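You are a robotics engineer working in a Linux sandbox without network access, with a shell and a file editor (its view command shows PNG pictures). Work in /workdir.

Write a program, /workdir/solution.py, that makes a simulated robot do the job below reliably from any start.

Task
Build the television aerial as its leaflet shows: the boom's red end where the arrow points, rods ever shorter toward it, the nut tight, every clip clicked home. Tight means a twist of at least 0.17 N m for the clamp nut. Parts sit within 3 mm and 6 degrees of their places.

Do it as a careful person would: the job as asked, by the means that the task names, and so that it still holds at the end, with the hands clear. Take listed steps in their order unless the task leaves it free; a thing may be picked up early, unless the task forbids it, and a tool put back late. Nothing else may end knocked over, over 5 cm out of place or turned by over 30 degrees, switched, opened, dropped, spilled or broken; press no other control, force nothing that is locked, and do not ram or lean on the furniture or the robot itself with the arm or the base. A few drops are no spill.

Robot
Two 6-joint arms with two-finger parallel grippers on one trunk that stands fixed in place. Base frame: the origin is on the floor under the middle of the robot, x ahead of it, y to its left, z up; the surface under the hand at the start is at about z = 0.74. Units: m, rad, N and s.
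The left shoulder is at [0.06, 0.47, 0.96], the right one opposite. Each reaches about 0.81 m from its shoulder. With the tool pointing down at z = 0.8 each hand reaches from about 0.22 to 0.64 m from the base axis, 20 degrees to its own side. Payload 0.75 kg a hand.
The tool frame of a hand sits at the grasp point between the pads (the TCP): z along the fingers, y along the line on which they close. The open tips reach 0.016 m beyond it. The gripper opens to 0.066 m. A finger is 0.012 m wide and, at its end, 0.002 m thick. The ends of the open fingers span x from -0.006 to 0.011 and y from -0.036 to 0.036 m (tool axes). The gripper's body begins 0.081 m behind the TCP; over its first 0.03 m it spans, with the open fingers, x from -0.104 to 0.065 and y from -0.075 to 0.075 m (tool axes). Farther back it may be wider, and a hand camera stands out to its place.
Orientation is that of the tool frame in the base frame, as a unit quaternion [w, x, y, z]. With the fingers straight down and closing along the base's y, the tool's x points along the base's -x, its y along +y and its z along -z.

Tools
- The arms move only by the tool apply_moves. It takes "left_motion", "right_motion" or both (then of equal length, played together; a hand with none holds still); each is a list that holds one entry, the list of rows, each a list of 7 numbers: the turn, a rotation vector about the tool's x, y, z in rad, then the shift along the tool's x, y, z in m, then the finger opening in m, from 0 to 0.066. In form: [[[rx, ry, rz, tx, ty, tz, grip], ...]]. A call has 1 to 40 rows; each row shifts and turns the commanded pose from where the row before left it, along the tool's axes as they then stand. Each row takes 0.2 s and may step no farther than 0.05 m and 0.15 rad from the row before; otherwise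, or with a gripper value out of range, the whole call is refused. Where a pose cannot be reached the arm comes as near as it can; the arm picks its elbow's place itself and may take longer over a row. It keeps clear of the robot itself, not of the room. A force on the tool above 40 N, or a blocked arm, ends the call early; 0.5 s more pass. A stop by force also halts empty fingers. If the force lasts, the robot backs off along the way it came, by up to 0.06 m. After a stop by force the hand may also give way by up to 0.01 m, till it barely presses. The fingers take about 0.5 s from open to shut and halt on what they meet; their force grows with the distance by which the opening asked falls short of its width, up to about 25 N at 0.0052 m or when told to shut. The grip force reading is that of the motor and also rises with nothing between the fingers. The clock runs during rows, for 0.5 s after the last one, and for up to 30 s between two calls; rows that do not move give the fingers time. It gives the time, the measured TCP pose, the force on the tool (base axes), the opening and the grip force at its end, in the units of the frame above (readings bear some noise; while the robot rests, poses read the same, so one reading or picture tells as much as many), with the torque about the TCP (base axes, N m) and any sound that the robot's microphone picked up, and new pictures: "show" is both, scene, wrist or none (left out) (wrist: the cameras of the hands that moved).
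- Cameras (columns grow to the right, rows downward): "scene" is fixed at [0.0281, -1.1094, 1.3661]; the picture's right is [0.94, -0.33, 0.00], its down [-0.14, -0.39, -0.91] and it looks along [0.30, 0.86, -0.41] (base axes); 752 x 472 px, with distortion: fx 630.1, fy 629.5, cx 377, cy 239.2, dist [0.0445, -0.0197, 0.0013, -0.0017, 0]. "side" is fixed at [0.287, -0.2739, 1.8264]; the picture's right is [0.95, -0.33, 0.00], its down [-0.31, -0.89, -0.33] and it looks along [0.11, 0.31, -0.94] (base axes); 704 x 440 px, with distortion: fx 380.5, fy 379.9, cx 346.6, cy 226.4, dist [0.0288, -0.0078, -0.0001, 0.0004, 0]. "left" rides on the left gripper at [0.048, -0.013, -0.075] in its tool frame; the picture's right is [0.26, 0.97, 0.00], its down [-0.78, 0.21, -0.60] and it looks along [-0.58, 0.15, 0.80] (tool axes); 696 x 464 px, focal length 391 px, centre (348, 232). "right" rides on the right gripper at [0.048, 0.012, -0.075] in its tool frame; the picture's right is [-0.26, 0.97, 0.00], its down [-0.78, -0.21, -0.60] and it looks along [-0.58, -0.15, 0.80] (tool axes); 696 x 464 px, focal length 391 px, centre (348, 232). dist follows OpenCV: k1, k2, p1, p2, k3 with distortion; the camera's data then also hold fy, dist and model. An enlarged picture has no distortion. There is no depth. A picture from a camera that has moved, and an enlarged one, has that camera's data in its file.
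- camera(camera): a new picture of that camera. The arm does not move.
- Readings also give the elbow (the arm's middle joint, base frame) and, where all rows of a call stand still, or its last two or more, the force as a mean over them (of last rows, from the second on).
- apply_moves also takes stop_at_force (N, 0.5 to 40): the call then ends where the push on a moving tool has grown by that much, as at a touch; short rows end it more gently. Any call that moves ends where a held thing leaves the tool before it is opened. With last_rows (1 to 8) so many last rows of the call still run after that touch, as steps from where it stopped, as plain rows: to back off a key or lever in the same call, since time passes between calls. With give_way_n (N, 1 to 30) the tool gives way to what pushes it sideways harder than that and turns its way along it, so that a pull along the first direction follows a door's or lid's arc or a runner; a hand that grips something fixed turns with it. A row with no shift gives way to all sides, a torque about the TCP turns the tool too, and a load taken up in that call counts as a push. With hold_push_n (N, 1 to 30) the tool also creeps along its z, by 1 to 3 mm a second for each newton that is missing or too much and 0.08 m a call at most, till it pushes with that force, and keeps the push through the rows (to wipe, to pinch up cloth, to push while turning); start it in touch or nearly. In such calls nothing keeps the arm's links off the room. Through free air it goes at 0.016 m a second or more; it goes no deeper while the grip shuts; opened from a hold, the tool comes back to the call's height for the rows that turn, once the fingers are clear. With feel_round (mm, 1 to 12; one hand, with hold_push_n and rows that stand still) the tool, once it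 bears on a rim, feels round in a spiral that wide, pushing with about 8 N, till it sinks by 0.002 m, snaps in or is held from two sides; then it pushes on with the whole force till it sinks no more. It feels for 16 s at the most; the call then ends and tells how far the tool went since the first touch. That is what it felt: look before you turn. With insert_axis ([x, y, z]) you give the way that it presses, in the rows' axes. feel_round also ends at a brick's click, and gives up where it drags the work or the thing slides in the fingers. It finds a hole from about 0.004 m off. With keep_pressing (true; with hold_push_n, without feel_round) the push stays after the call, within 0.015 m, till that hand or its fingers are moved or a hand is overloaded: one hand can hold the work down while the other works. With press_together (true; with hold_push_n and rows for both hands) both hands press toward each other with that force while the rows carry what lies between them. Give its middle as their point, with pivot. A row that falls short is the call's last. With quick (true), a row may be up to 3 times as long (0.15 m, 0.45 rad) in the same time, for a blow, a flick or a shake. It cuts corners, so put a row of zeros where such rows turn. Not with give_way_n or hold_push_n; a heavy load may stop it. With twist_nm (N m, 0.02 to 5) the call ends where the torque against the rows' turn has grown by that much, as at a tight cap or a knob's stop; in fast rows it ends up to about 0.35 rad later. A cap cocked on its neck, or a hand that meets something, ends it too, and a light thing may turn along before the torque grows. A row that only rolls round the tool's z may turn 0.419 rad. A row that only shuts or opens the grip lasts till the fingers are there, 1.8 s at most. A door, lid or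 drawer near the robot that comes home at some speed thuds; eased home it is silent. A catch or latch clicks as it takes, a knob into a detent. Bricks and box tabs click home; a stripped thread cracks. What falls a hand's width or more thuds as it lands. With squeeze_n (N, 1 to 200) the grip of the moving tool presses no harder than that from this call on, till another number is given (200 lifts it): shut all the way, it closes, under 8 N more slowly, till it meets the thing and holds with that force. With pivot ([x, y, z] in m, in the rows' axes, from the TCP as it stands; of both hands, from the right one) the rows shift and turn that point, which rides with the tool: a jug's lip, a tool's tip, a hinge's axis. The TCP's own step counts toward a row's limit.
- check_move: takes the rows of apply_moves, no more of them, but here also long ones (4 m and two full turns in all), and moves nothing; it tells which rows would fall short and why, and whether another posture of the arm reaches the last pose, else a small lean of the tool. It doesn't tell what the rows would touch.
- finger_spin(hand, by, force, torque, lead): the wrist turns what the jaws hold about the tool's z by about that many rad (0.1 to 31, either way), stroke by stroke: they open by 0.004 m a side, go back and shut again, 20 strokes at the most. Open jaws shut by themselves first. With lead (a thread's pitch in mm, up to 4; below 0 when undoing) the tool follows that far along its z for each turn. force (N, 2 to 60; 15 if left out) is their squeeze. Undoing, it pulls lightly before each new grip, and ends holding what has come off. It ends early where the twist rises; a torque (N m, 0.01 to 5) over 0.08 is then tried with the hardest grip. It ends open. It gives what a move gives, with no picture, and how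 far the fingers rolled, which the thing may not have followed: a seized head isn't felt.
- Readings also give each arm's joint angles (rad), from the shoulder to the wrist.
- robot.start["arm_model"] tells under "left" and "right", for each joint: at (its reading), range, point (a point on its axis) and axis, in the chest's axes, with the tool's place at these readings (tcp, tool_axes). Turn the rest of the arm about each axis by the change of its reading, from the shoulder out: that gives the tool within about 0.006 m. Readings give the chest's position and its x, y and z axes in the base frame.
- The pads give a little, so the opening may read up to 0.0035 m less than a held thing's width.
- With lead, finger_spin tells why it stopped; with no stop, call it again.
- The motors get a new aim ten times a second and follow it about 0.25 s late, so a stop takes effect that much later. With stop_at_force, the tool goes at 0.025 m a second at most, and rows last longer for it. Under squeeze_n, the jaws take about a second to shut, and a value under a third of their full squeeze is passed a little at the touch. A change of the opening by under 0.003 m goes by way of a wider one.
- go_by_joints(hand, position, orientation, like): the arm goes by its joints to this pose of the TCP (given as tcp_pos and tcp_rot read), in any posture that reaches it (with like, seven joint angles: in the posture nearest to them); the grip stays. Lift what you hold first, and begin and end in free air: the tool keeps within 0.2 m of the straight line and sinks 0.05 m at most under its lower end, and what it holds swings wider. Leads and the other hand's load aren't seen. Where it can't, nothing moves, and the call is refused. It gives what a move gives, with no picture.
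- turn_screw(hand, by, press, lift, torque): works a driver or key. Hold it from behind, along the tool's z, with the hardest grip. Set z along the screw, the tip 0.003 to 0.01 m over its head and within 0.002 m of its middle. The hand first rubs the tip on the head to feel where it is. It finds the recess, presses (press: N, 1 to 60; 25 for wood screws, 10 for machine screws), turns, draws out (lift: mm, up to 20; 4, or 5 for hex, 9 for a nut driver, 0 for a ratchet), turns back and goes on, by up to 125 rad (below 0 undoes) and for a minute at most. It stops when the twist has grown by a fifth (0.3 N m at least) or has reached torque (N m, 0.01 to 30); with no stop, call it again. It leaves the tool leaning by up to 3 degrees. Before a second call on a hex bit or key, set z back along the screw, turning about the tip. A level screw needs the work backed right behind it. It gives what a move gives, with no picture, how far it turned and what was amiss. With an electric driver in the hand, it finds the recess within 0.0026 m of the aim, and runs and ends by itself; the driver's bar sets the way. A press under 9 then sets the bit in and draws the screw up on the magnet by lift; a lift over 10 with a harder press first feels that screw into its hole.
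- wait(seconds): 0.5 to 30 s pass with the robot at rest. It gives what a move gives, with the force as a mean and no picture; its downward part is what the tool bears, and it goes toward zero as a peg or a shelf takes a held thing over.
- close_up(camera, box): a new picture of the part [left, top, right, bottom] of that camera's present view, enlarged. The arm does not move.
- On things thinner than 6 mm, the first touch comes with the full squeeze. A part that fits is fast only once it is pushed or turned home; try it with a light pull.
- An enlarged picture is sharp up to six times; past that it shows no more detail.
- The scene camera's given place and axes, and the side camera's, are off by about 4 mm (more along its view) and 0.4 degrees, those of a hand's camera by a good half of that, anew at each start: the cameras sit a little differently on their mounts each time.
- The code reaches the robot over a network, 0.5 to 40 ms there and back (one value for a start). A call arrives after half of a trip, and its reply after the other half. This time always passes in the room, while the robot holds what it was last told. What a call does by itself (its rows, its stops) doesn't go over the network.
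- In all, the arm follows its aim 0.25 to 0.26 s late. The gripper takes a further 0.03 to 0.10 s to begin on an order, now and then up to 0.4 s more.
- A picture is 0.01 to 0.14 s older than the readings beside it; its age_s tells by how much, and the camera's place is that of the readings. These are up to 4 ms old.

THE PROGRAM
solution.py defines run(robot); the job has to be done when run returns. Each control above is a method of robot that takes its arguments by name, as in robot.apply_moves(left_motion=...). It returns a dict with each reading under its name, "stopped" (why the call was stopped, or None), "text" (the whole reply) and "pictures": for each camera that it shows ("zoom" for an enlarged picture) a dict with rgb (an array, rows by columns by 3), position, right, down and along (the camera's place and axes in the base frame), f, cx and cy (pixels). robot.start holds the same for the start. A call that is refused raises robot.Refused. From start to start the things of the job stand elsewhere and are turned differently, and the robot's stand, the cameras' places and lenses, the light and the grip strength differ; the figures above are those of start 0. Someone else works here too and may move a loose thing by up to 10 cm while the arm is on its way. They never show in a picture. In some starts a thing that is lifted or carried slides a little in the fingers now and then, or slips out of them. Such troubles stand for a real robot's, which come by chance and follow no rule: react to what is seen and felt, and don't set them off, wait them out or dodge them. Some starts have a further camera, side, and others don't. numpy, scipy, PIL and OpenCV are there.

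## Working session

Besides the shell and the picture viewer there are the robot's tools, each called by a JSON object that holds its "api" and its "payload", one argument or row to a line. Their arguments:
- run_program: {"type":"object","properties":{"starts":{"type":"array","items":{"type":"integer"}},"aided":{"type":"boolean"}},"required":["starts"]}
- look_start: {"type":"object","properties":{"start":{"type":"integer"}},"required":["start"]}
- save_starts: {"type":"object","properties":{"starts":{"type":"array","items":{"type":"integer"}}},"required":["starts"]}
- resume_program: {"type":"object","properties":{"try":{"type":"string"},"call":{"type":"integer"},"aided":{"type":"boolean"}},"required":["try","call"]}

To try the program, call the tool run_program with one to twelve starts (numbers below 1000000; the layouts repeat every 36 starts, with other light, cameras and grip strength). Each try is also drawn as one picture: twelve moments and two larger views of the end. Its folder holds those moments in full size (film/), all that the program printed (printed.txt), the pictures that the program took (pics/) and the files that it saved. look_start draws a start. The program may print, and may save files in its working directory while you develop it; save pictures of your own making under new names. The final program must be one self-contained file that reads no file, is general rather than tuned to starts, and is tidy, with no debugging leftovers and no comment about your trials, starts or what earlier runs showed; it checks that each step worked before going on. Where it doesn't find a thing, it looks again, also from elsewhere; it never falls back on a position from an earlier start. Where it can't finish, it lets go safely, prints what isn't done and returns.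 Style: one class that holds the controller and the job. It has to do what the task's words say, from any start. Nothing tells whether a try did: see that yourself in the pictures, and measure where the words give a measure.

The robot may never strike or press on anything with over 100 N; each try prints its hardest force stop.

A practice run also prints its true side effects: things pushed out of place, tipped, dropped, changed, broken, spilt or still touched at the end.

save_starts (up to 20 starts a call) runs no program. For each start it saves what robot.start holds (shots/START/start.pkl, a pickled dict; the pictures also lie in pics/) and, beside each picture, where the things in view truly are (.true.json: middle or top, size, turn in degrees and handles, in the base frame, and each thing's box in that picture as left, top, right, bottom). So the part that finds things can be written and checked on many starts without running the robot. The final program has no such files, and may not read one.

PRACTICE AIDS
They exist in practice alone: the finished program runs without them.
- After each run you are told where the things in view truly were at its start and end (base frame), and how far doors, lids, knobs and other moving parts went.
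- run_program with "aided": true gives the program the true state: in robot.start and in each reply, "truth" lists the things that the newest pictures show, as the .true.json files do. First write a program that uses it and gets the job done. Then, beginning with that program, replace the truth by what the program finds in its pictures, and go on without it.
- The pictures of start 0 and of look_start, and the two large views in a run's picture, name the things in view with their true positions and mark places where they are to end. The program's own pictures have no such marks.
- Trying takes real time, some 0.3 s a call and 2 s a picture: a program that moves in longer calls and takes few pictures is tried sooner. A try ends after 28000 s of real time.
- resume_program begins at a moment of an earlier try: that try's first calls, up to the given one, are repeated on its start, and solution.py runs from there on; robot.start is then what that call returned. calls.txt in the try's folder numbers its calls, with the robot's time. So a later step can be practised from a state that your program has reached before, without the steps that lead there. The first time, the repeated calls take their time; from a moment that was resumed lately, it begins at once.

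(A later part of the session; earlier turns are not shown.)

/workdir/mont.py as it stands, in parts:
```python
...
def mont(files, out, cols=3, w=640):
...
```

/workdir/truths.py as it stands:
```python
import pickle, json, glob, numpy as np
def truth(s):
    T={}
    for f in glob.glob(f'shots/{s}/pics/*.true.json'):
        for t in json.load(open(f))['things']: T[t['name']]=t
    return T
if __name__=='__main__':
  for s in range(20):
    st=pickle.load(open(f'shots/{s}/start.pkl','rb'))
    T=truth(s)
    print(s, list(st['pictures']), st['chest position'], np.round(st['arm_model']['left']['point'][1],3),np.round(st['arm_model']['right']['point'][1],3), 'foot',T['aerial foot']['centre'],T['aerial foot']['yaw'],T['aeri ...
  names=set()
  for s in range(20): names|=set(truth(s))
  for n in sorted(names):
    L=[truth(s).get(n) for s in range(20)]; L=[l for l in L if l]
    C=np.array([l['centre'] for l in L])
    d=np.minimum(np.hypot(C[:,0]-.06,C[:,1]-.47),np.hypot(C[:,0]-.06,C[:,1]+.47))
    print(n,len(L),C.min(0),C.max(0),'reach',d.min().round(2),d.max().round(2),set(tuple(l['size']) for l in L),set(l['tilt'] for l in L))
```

View /workdir/tmp/lr.png

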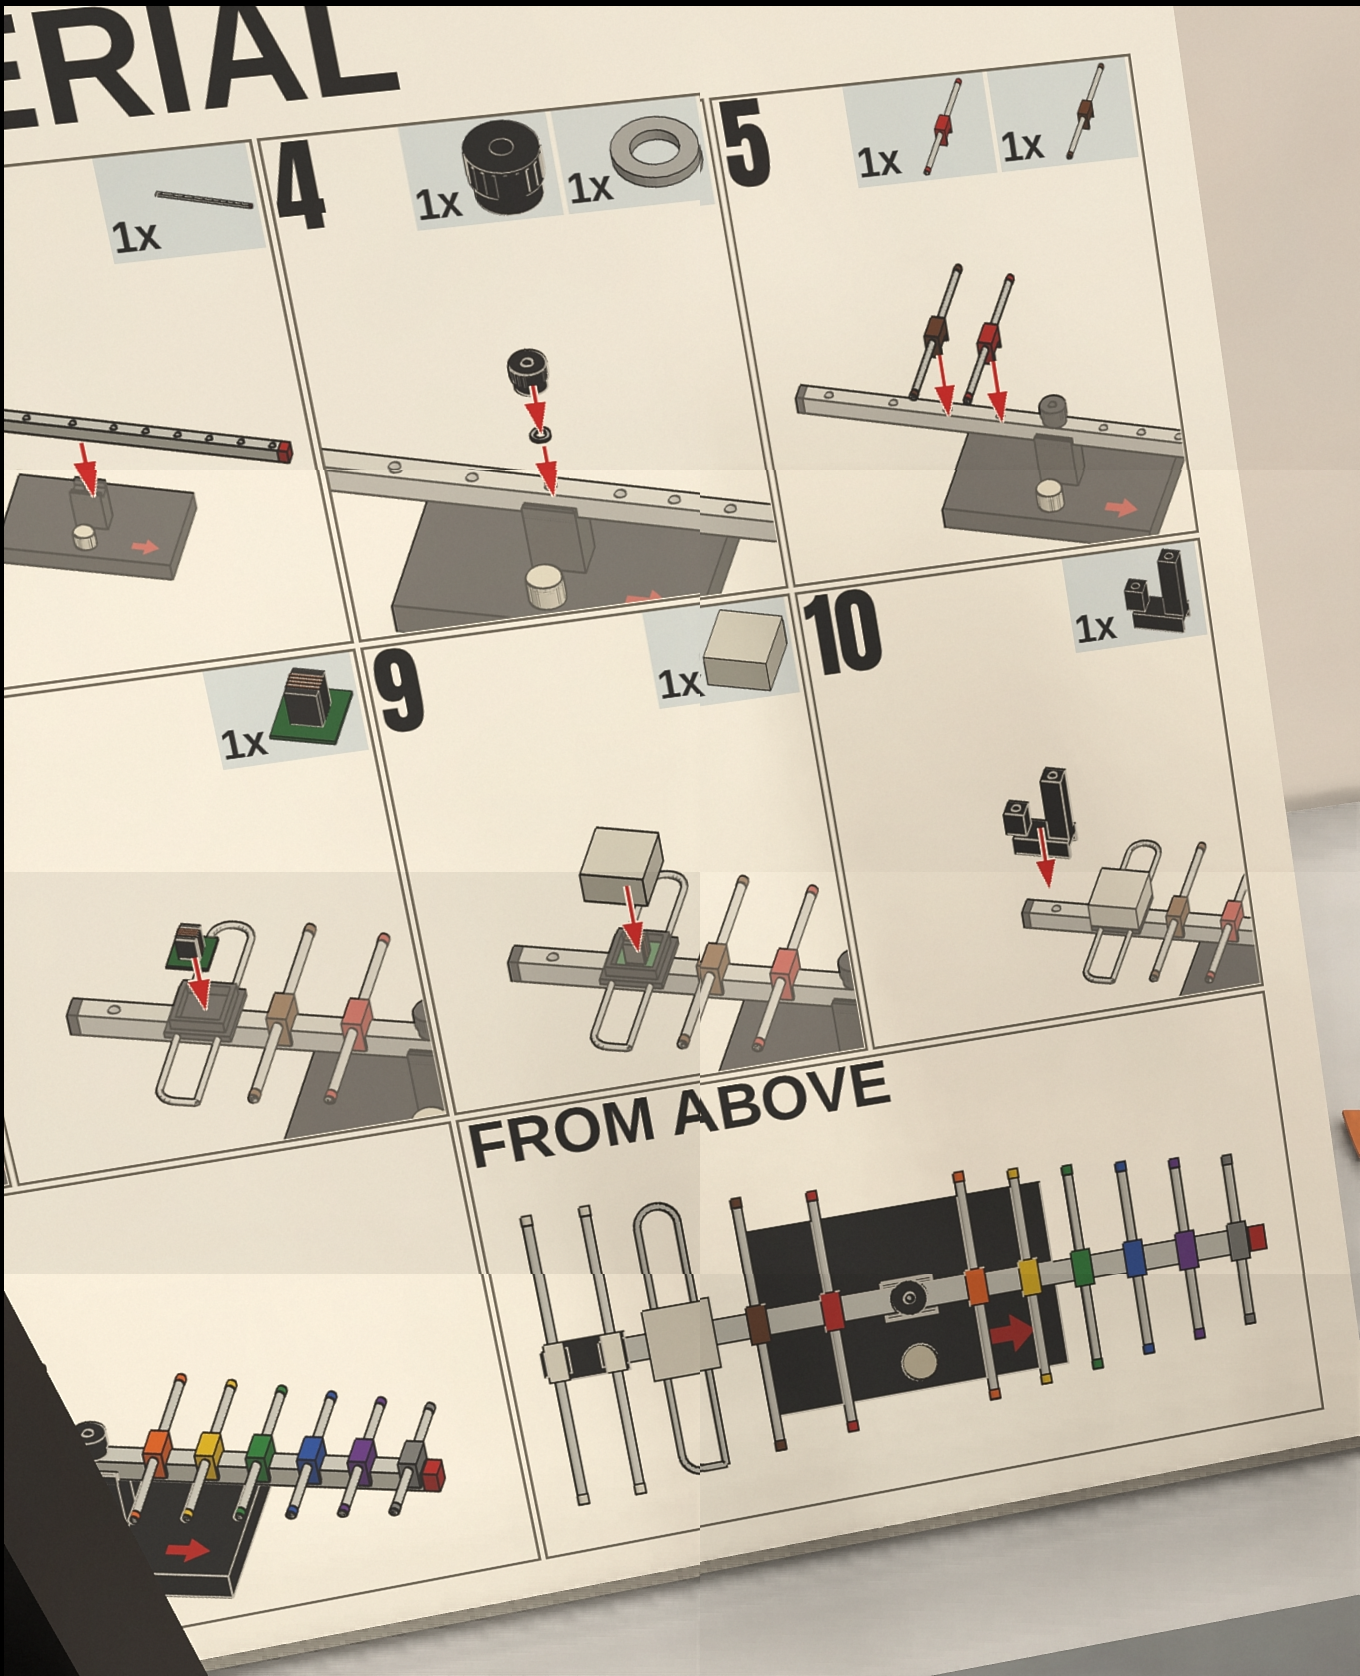

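View /workdir/tmp/ll.png

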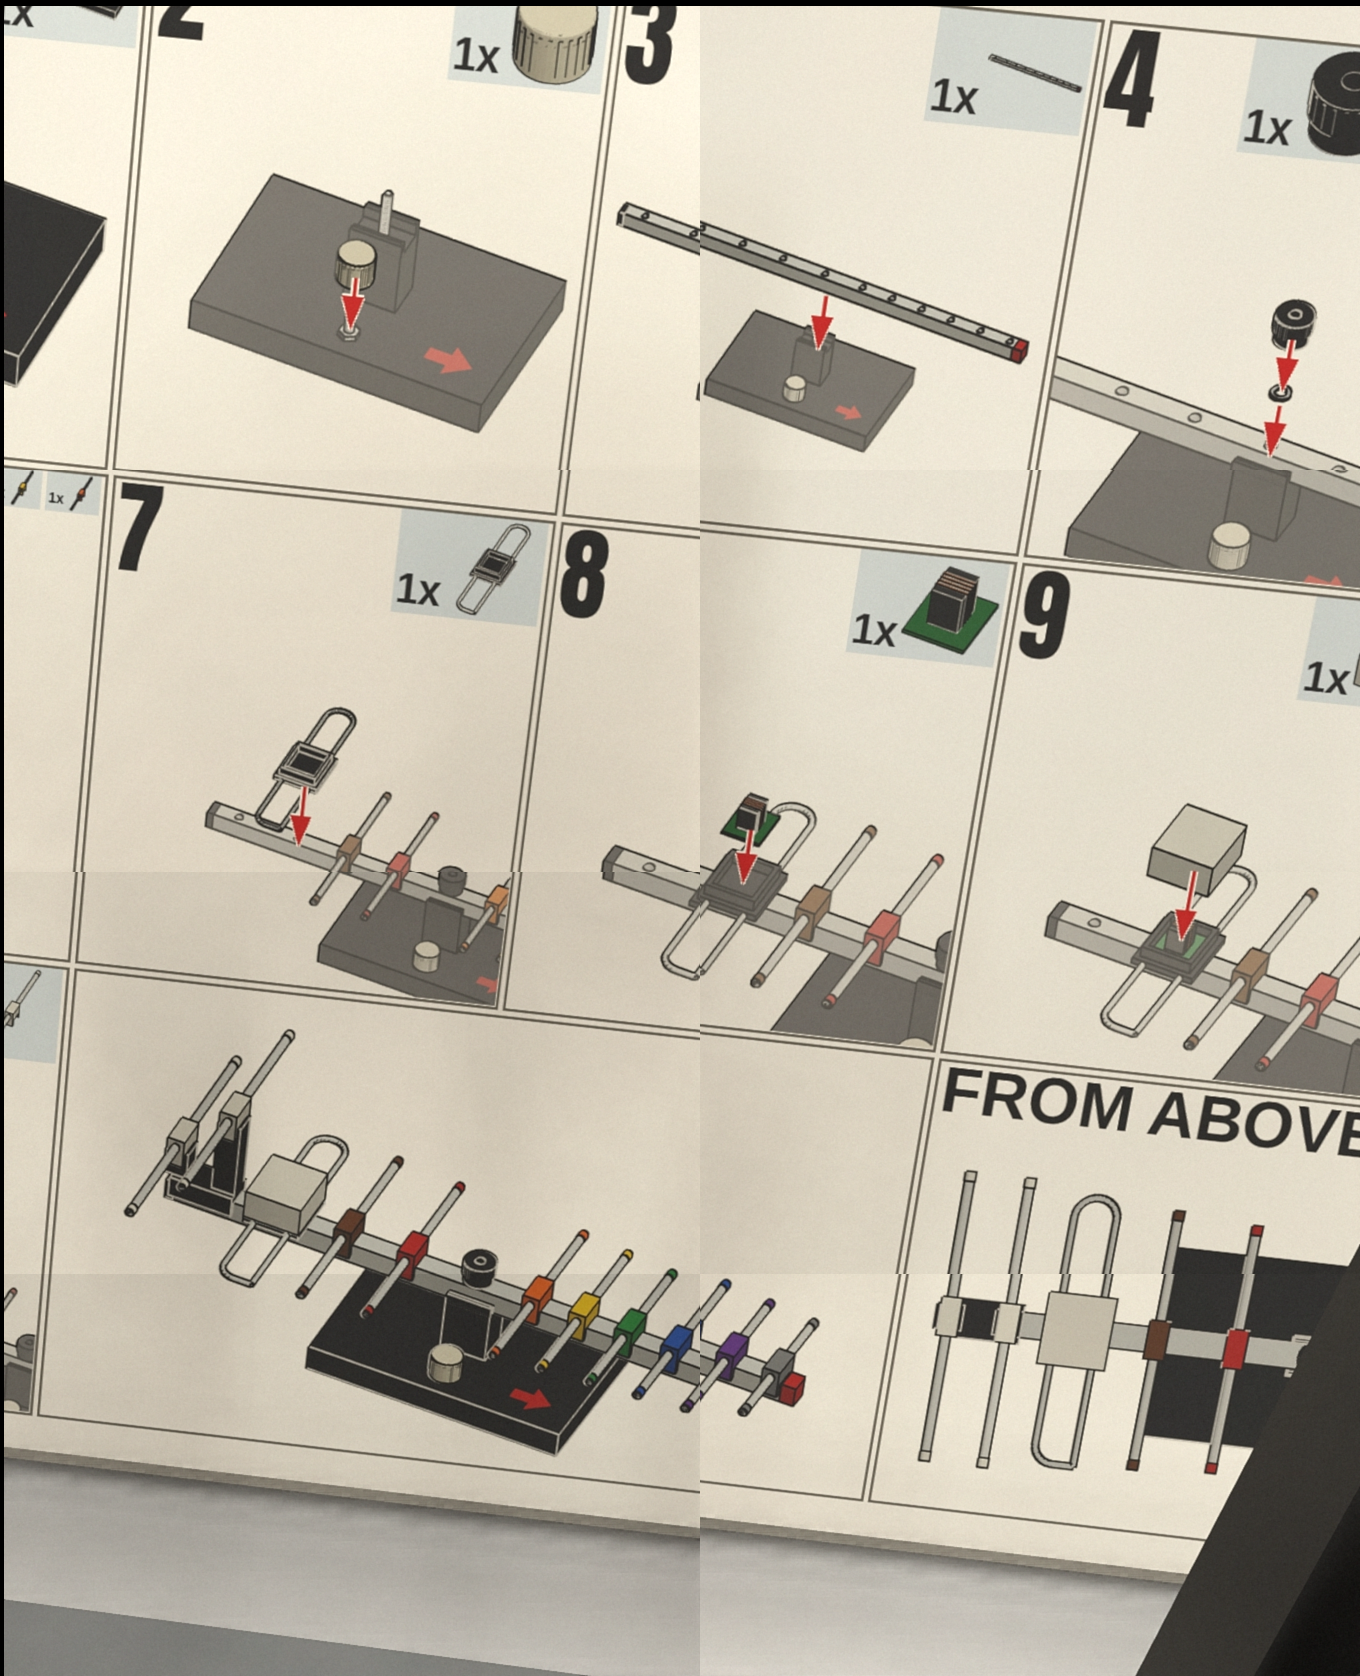

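View /workdir/tmp/m.png

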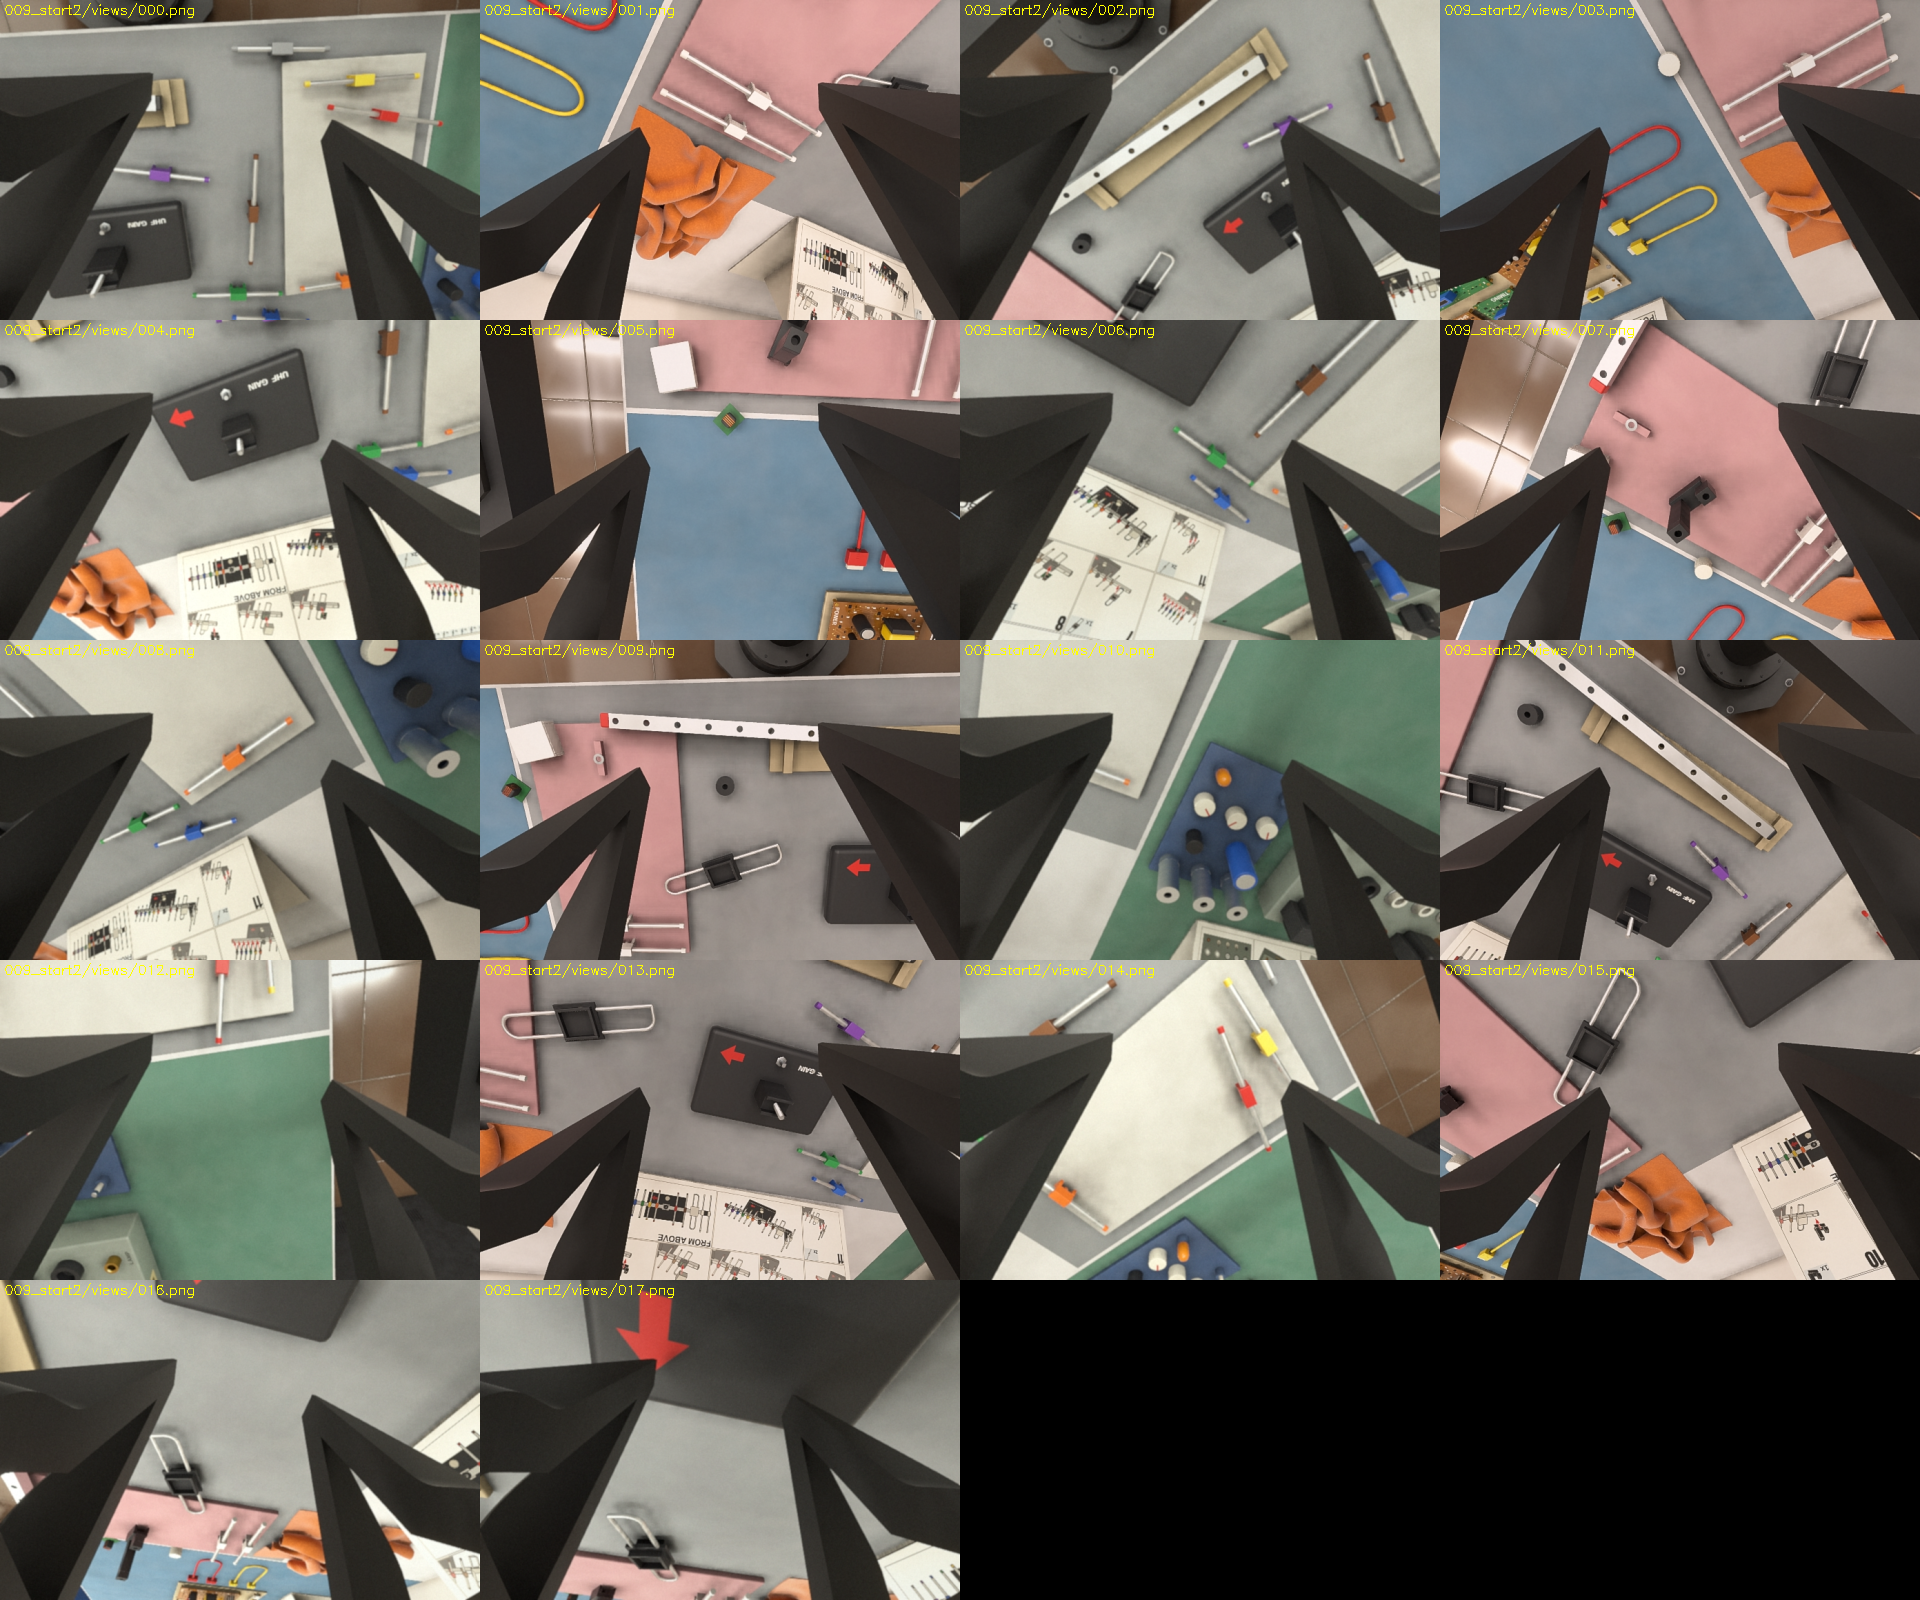

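```bash
cd /workdir && ls runs runs/006_start0/pics && cat mont.py && cat exp/e1.py exp/e2.py && cat shots/0/pics/*side*.true.json | head -c 5000
```

```text
runs:
001_start0
003_start0
004_start0
005_start0
006_start0
007_start1
007_start2
007_start3
008_start1
009_start1
009_start2
010_start2

runs/006_start0/pics:
000_left.json
000_left.png
000_right.json
000_right.png
000_scene.json
000_scene.png
000_side.json
000_side.png
003_right.json
003_right.png
004_zoom.json
004_zoom.png
006_right.json
006_right.png
007_zoom.json
007_zoom.png
010_right.json
010_right.png
011_zoom.json
011_zoom.png
013_right.json
013_right.png
014_zoom.json
014_zoom.png
016_right.json
016_right.png
017_zoom.json
017_zoom.png
019_right.json
019_right.png
020_zoom.json
020_zoom.png
023_right.json
023_right.png
024_zoom.json
024_zoom.png
026_right.json
026_right.png
027_zoom.json
027_zoom.png
030_right.json
030_right.png
031_zoom.json
031_zoom.png
034_right.json
034_right.png
035_zoom.json
035_zoom.png
038_left.json
038_left.png
039_zoom.json
039_zoom.png
042_left.json
042_left.png
043_zoom.json
043_zoom.png
046_left.json
046_left.png
047_zoom.json
047_zoom.png
049_left.json
049_left.png
050_zoom.json
050_zoom.png
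053_left.json
053_left.png
054_zoom.json
054_zoom.png
056_left.json
056_left.png
import sys, cv2, numpy as np
def mont(files, out, cols=3, w=640):
    ims=[]
    for f in files:
        im=cv2.imread(f) if isinstance(f,str) else f
        if im is None: continue
        h=int(im.shape[0]*w/im.shape[1]); im=cv2.resize(im,(w,h),interpolation=cv2.INTER_AREA if w<im.shape[1] else cv2.INTER_CUBIC)
        if isinstance(f,str): cv2.putText(im,'/'.join(f.split('/')[-3:]).replace('/pics',''),(4,14),0,0.45,(0,255,255),1)
        ims.append(im)
    H=max(i.shape[0] for i in ims)
    rows=(len(ims)+cols-1)//cols
    M=np.zeros((rows*H,cols*w,3),np.uint8)
    for k,i in enumerate(ims):
        M[k//cols*H:k//cols*H+i.shape[0],k%cols*w:k%cols*w+w]=i
    cv2.imwrite(out,M)
if __name__=='__main__':
    mont(sys.argv[4:],sys.argv[1],int(sys.argv[2]),int(sys.argv[3]))
def run(robot):
    B=Dev(robot); views=B.survey(); t=time.time()
    r,cov=B.calibrate(views); B.say('cal',time.time()-t,len(r),np.percentile(r,[25,50,75])); B.dump_arms()
    for a in B.arms.values(): B.say(a.calibration*1e3)
    B.say(np.sqrt(np.diag(cov)).reshape(2,-1)*CALIBRATION_SPREAD*1e3)
    T={t['name']:t for t in robot.start['truth']}
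    L,R=B.arms['left'],B.arms['right']
    B.move(R,frame([.3,-.45,.98],DOWN))
    ft=T['aerial foot']; c=np.array(ft['centre']); yaw=np.radians(ft['yaw'])
    a=L if c[1]>-.02 else R
    if a is R: B.move(L,frame([.3,.45,.98],DOWN))
    az=np.arctan2(*(c-a.shoulder)[1::-1])
    yaw=az+wrap(2*(yaw-az))/2
    for lean in np.arange(0,.7,.05):
        s=np.sign(np.cos(yaw-az))
        G=frame([c[0],c[1],.795],turn(Z*yaw)@turn(-Y*lean*s)@DOWN)
        if B.can_reach(a,shifted(G,Z*.06),.003): break
    B.say('lean',lean)
    B.move(a,B.within_reach(a,shifted(G,Z*.13)),shifted(G,Z*.06),grip=.05)
    for k in range(3):
        g=shifted(G,Z*.06+np.array([[.003,0,0],[0,-.002,-.002],[0,0,0]][k]))
        for i in range(5):
            B.say('settle',difference(g,B.tool_pose(a))*1e3,a.play*1e3)
            if B.settle(a,g,tries=1,tolerance=.0004): break
    B.photograph(a)
    B.move(a,G,pace=.015); B.say('down',difference(G,B.tool_pose(a))*1e3); B.photograph(a)
    B.set_grip(a,0.0,2); B.say(a.width,B.reply[a.hand+'_finger_force'],B.reply[a.hand+'_ft_force'])
    for i in range(3):
        g=shifted(B.tool_pose(a),Z*.01); B.move(a,g,pace=.005,show='wrist'); B.say('lift',difference(g,B.tool_pose(a))*1e3,a.width,B.reply[a.hand+'_ft_force'],B.truth['aerial foot'])
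    g=frame([.44,.03*a.side,B.tool_pose(a)[2,3]],turn(Z*.6*a.side)@G[:3,:3])
    B.move(a,g,pace=.02,show='wrist');B.say('carry',difference(g,B.tool_pose(a))*1e3,a.width,B.reply[a.hand+'_ft_force'],B.truth['aerial foot'])
    g[2,3]=.793; B.move(a,g,pace=.01,touching=True); B.say(B.reply[a.hand+'_ft_force']); B.set_grip(a,.05); B.move(a,shifted(g,Z*.1),show='both')
def run(robot):
    B=Dev(robot); rng=np.random.default_rng(3); log=[]; aim={}
    for h,a in B.arms.items():
        G=frame([.46,.12*a.side,.9],turn(Z*-.5*a.side)@DOWN); x=Rotation.from_matrix(G[:3,:3]).as_quat()
        B.read(robot.go_by_joints(hand=h,position=list(G[:3,3]),orientation=[x[3],*x[:3]])); aim[h]=B.joints_for(a,G)
    def step(d,n=1):
        m={}
        for h in HANDS:
            rows=[]
            for i in range(n):
                s=inverse(chain(aim[h])[0])@chain(aim[h]+d/n)[0]; aim[h]=aim[h]+d/n
                rows.append([*map(float,turn_vector(s)),*map(float,s[:3,3]),.066])
            m[h+'_motion']=[rows]
        B.read(robot.apply_moves(**m)); q1=[a.joints for a in B.arms.values()]
        B.read(robot.wait(seconds=.5)); q2=[a.joints for a in B.arms.values()]
        log.append((d,n,[aim[h] for h in HANDS],q1,q2))
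    e=np.eye(6)*1e-3
    step(np.ones(6)*.03,2)
    for d,n in [(4,1),(2,1),(10,1),(-40,1),(-5,1),(-5,1),(-10,1),(45,1),(5,1),(-50,3),(50,3),(20,2)]: step(e[1]*d,n)
    for J in ([0,2],[3,4,5]):
        for d,n in [(2,1),(2,1),(2,1),(5,1),(-10,1),(-2,1),(-2,1),(-2,1),(-2,1),(-5,1),(15,1),(-15,1),(15,3),(-15,3),(30,1)]: step(e[J].sum(0)*d,n)
    pickle.dump(log,open('id.pkl','wb'))
{"time_s": 0.0, "things": [{"name": "aerial foot", "centre": [0.565, 0.042, 0.784], "size": [0.18, 0.114, 0.088], "yaw": 86.0, "tilt": 0, "foot_top_z": [0.74, 0.828], "box": [374, 190, 428, 253]}, {"name": "aerial boom", "centre": [0.315, 0.055, 0.763], "size": [0.442, 0.015, 0.015], "yaw": -88.0, "tilt": 0, "foot_top_z": [0.756, 0.771], "box": [291, 177, 349, 316]}, {"name": "washer", "centre": [0.335, -0.278, 0.757], "size": [0.012, 0.012, 0.002], "yaw": -90.0, "tilt": 0, "foot_top_z": [0.756, 0.758]}, {"name": "balun board", "centre": [0.313, -0.242, 0.756], "size": [0.024, 0.028, 0.016], "yaw": -56.0, "tilt": 0, "foot_top_z": [0.748, 0.764], "box": [346, 337, 359, 351]}, {"name": "clamp nut", "centre": [0.491, -0.288, 0.756], "size": [0.022, 0.022, 0.016], "yaw": 9.0, "tilt": 0, "foot_top_z": [0.748, 0.764], "box": [415, 333, 425, 342]}, {"name": "gain knob", "centre": [0.298, -0.356, 0.756], "size": [0.022, 0.022, 0.016], "yaw": 52.0, "tilt": 0, "foot_top_z": [0.748, 0.764], "box": [356, 385, 366, 395]}, {"name": "brown director", "centre": [0.512, 0.383, 0.758], "size": [0.012, 0.156, 0.021], "yaw": 14.0, "tilt": 0, "foot_top_z": [0.748, 0.769], "box": [332, 113, 360, 150]}, {"name": "red director", "centre": [0.377, 0.239, 0.75], "size": [0.012, 0.149, 0.021], "yaw": 0.0, "tilt": 0, "foot_top_z": [0.74, 0.761], "box": [311, 162, 328, 204]}, {"name": "orange director", "centre": [0.712, 0.349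, 0.75], "size": [0.012, 0.142, 0.021], "yaw": 117.0, "tilt": 0, "foot_top_z": [0.74, 0.761], "box": [392, 109, 421, 138]}, {"name": "yellow director", "centre": [0.336, 0.475, 0.758], "size": [0.012, 0.135, 0.021], "yaw": 174.0, "tilt": 0, "foot_top_z": [0.748, 0.769], "box": [280, 106, 290, 141]}, {"name": "green director", "centre": [0.454, 0.423, 0.758], "size": [0.012, 0.128, 0.021], "yaw": 10.0, "tilt": 0, "foot_top_z": [0.748, 0.769], "box": [323, 122, 335, 141]}, {"name": "blue director", "centre": [0.676, 0.458, 0.75], "size": [0.012, 0.121, 0.021], "yaw": 78.0, "tilt": 0, "foot_top_z": [0.74, 0.761], "box": [366, 97, 402, 104]}, {"name": "purple director", "centre": [0.378, 0.398, 0.758], "size": [0.012, 0.114, 0.021], "yaw": 0.0, "tilt": 0, "foot_top_z": [0.748, 0.769]}, {"name": "grey director", "centre": [0.585, 0.237, 0.75], "size": [0.012, 0.107, 0.021], "yaw": -8.0, "tilt": 0, "foot_top_z": [0.74, 0.761], "box": [378, 149, 388, 179]}, {"name": "folded dipole", "centre": [0.581, -0.12, 0.75], "size": [0.039, 0.164, 0.02], "yaw": 85.0, "tilt": 0, "foot_top_z": [0.74, 0.76], "box": [398, 258, 453, 280]}, {"name": "dipole cover", "centre": [0.368, -0.367, 0.758], "size": [0.039, 0.043, 0.021], "yaw": -60.0, "tilt": 0, "foot_top_z": [0.748, 0.769], "box": [377, 372, 399, 396]}]}
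```

```bash
cd /workdir && python3 mont.py tmp/z.png 3 660 runs/006_start0/pics/*zoom.png && python3 -c "
import cv2;print(cv2.imread('tmp/z.png').shape)"
```

```text
(2200, 1980, 3)
```

View /workdir/tmp/z.png

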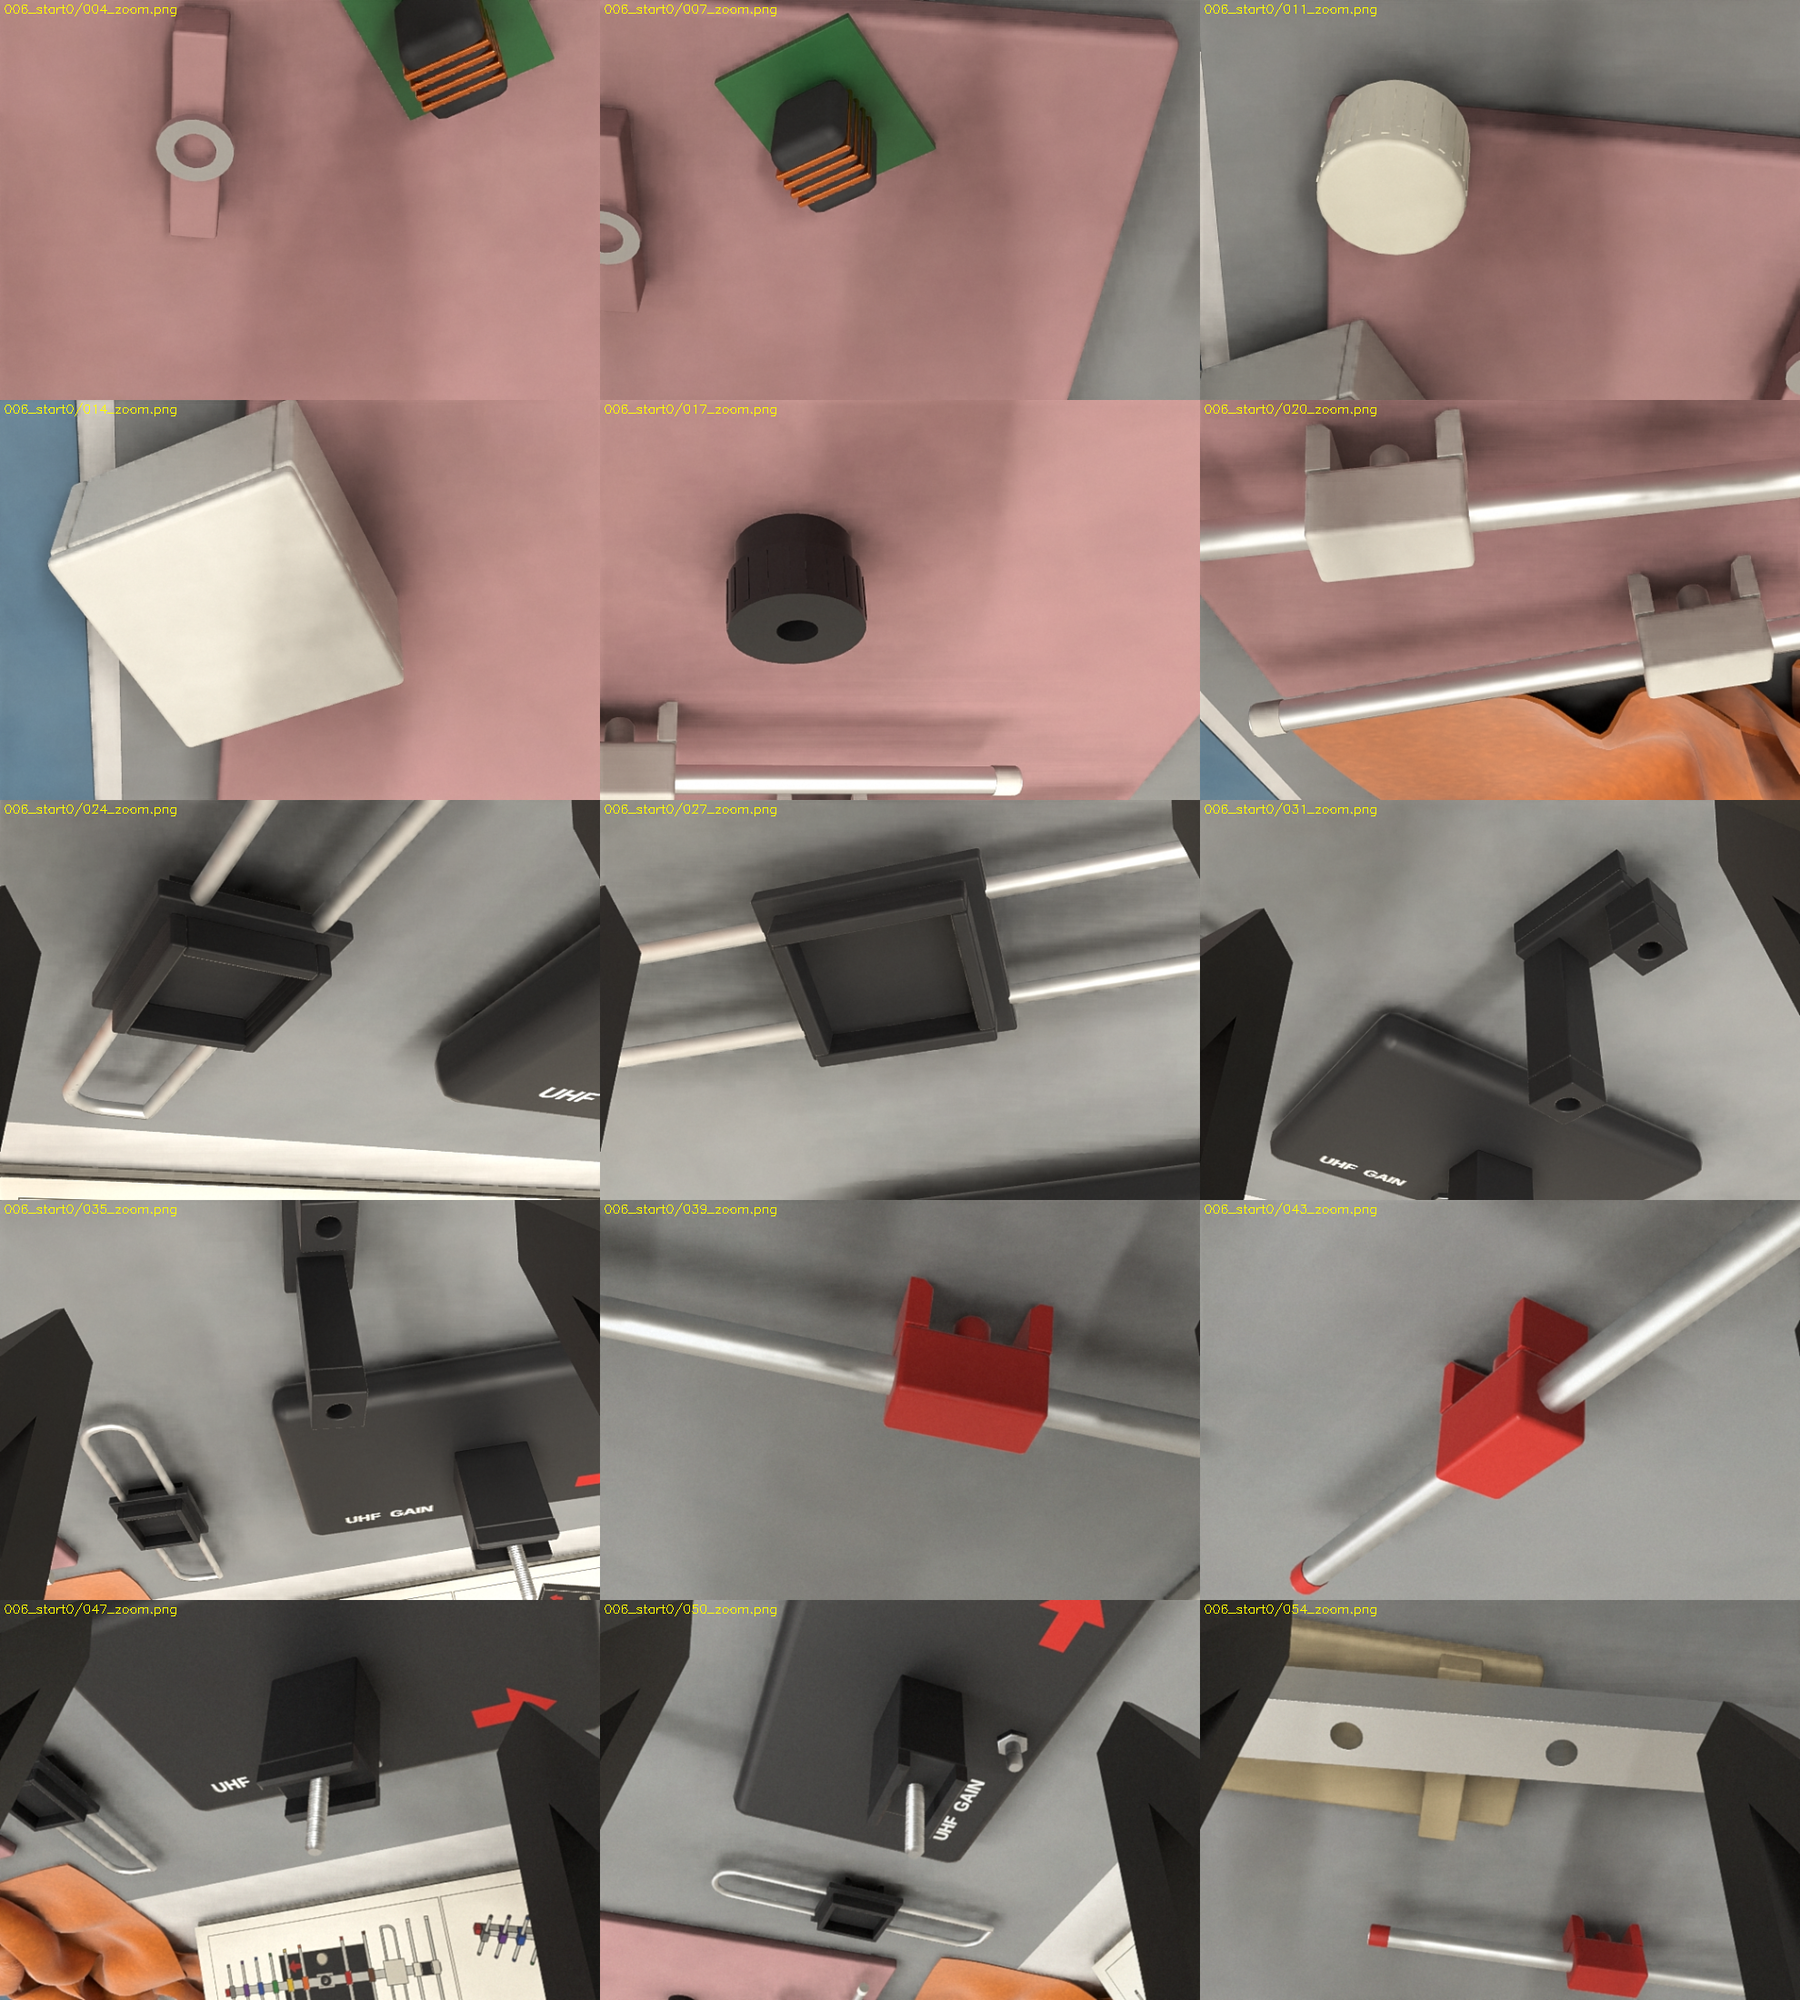

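```bash
cd /workdir && python3 -c "
from truths import *
for s in range(20):
    T=truth(s); f=T['aerial foot']; b=T['aerial boom']
    print(s,'foot',f['centre'][:2],f['yaw'],'boom',b['centre'],b['yaw'],'|',[(n[:7],t['tilt'],t['centre'][2]) for n,t in T.items() if t['tilt']>2])
"
python3 - <<'E'
import pickle,numpy as np,cv2,json
from mont import mont
ims=[]
for s in range(20):
    st=pickle.load(open(f'/workdir/shots/{s}/start.pkl','rb')); p=st['pictures']['side']
    xs,ys=np.meshgrid(np.linspace(.68,-.68,680),np.linspace(.85,.17,340))
    P=np.stack([ys,xs,np.full_like(xs,.75)],-1)-p['position']
    R=np.array([p['right'],p['down'],p['along']]); L=P@R.T
    u=L[...,0]/L[...,2]*p['f']+p['cx']; v=L[...,1]/L[...,2]*p['f']+p['cy']
    im=cv2.remap(p['rgb'][...,::-1].copy(),u.astype('f'),v.astype('f'),cv2.INTER_CUBIC); cv2.putText(im,str(s),(4,20),0,.7,(0,255,255),2); ims.append(im)
mont(ims[:18],'/workdir/tmp/m.png',3,640)
E
```

```text
0 foot [0.565, 0.042] 86.0 boom [0.315, 0.055, 0.763] -88.0 | []
1 foot [0.458, 0.05] -158.0 boom [0.269, 0.067, 0.763] -91.0 | [('balun b', 20, 0.754), ('gain kn', 28, 0.752), ('blue di', 90, 0.754)]
2 foot [0.505, 0.04] -90.0 boom [0.31, -0.094, 0.763] -95.0 | []
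3 foot [0.487, -0.081] -86.0 boom [0.378, -0.038, 0.752] 90.0 | [('dipole ', 9, 0.755)]
4 foot [0.538, -0.069] 177.0 boom [0.345, -0.098, 0.763] -99.0 | [('dipole ', 14, 0.756)]
5 foot [0.519, 0.008] -85.0 boom [0.317, -0.001, 0.763] -86.0 | [('clamp n', 90, 0.75)]
6 foot [0.543, -0.106] -22.0 boom [0.313, -0.094, 0.763] -85.0 | [('balun b', 17, 0.752), ('brown d', 13, 0.756), ('red dir', 90, 0.746), ('purple ', 90, 0.746)]
7 foot [0.562, 0.075] 44.0 boom [0.318, 0.108, 0.763] -91.0 | [('yellow ', 15, 0.756), ('grey di', 115, 0.751), ('dipole ', 11, 0.755)]
8 foot [0.573, -0.188] 52.0 boom [0.271, -0.075, 0.747] -91.0 | [('clamp n', 28, 0.752), ('gain kn', 33, 0.752), ('yellow ', 20, 0.757), ('dipole ', 11, 0.756)]
9 foot [0.543, 0.026] 165.0 boom [0.316, 0.013, 0.763] -94.0 | [('dipole ', 13, 0.757)]
10 foot [0.545, -0.074] 3.0 boom [0.361, -0.08, 0.757] -86.0 | [('aerial ', 3, 0.757), ('blue di', 90, 0.746), ('dipole ', 12, 0.755)]
11 foot [0.603, -0.095] -86.0 boom [0.279, -0.014, 0.747] 92.0 | [('aerial ', 90, 0.747), ('green d', 15, 0.756)]
12 foot [0.58, -0.104] -40.0 boom [0.38, 0.006, 0.747] -92.0 | [('clamp n', 90, 0.75)]
13 foot [0.546, 0.005] 136.0 boom [0.33, -0.043, 0.763] -90.0 | [('balun b', 32, 0.754)]
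14 foot [0.57, 0.129] 3.0 boom [0.392, 0.093, 0.747] -99.0 | [('aerial ', 90, 0.747)]
15 foot [0.546, -0.011] -69.0 boom [0.368, -0.024, 0.751] 88.0 | []
16 foot [0.487, -0.053] 14.0 boom [0.329, -0.045, 0.763] -92.0 | [('green d', 15, 0.756), ('purple ', 17, 0.755)]
17 foot [0.546, 0.051] 92.0 boom [0.339, 0.001, 0.763] 95.0 | []
18 foot [0.482, -0.253] 8.0 boom [0.315, -0.104, 0.763] -95.0 | [('balun b', 26, 0.755)]
19 foot [0.571, 0.076] 30.0 boom [0.314, -0.004, 0.763] -86.0 | [('red dir', 14, 0.756)]
```

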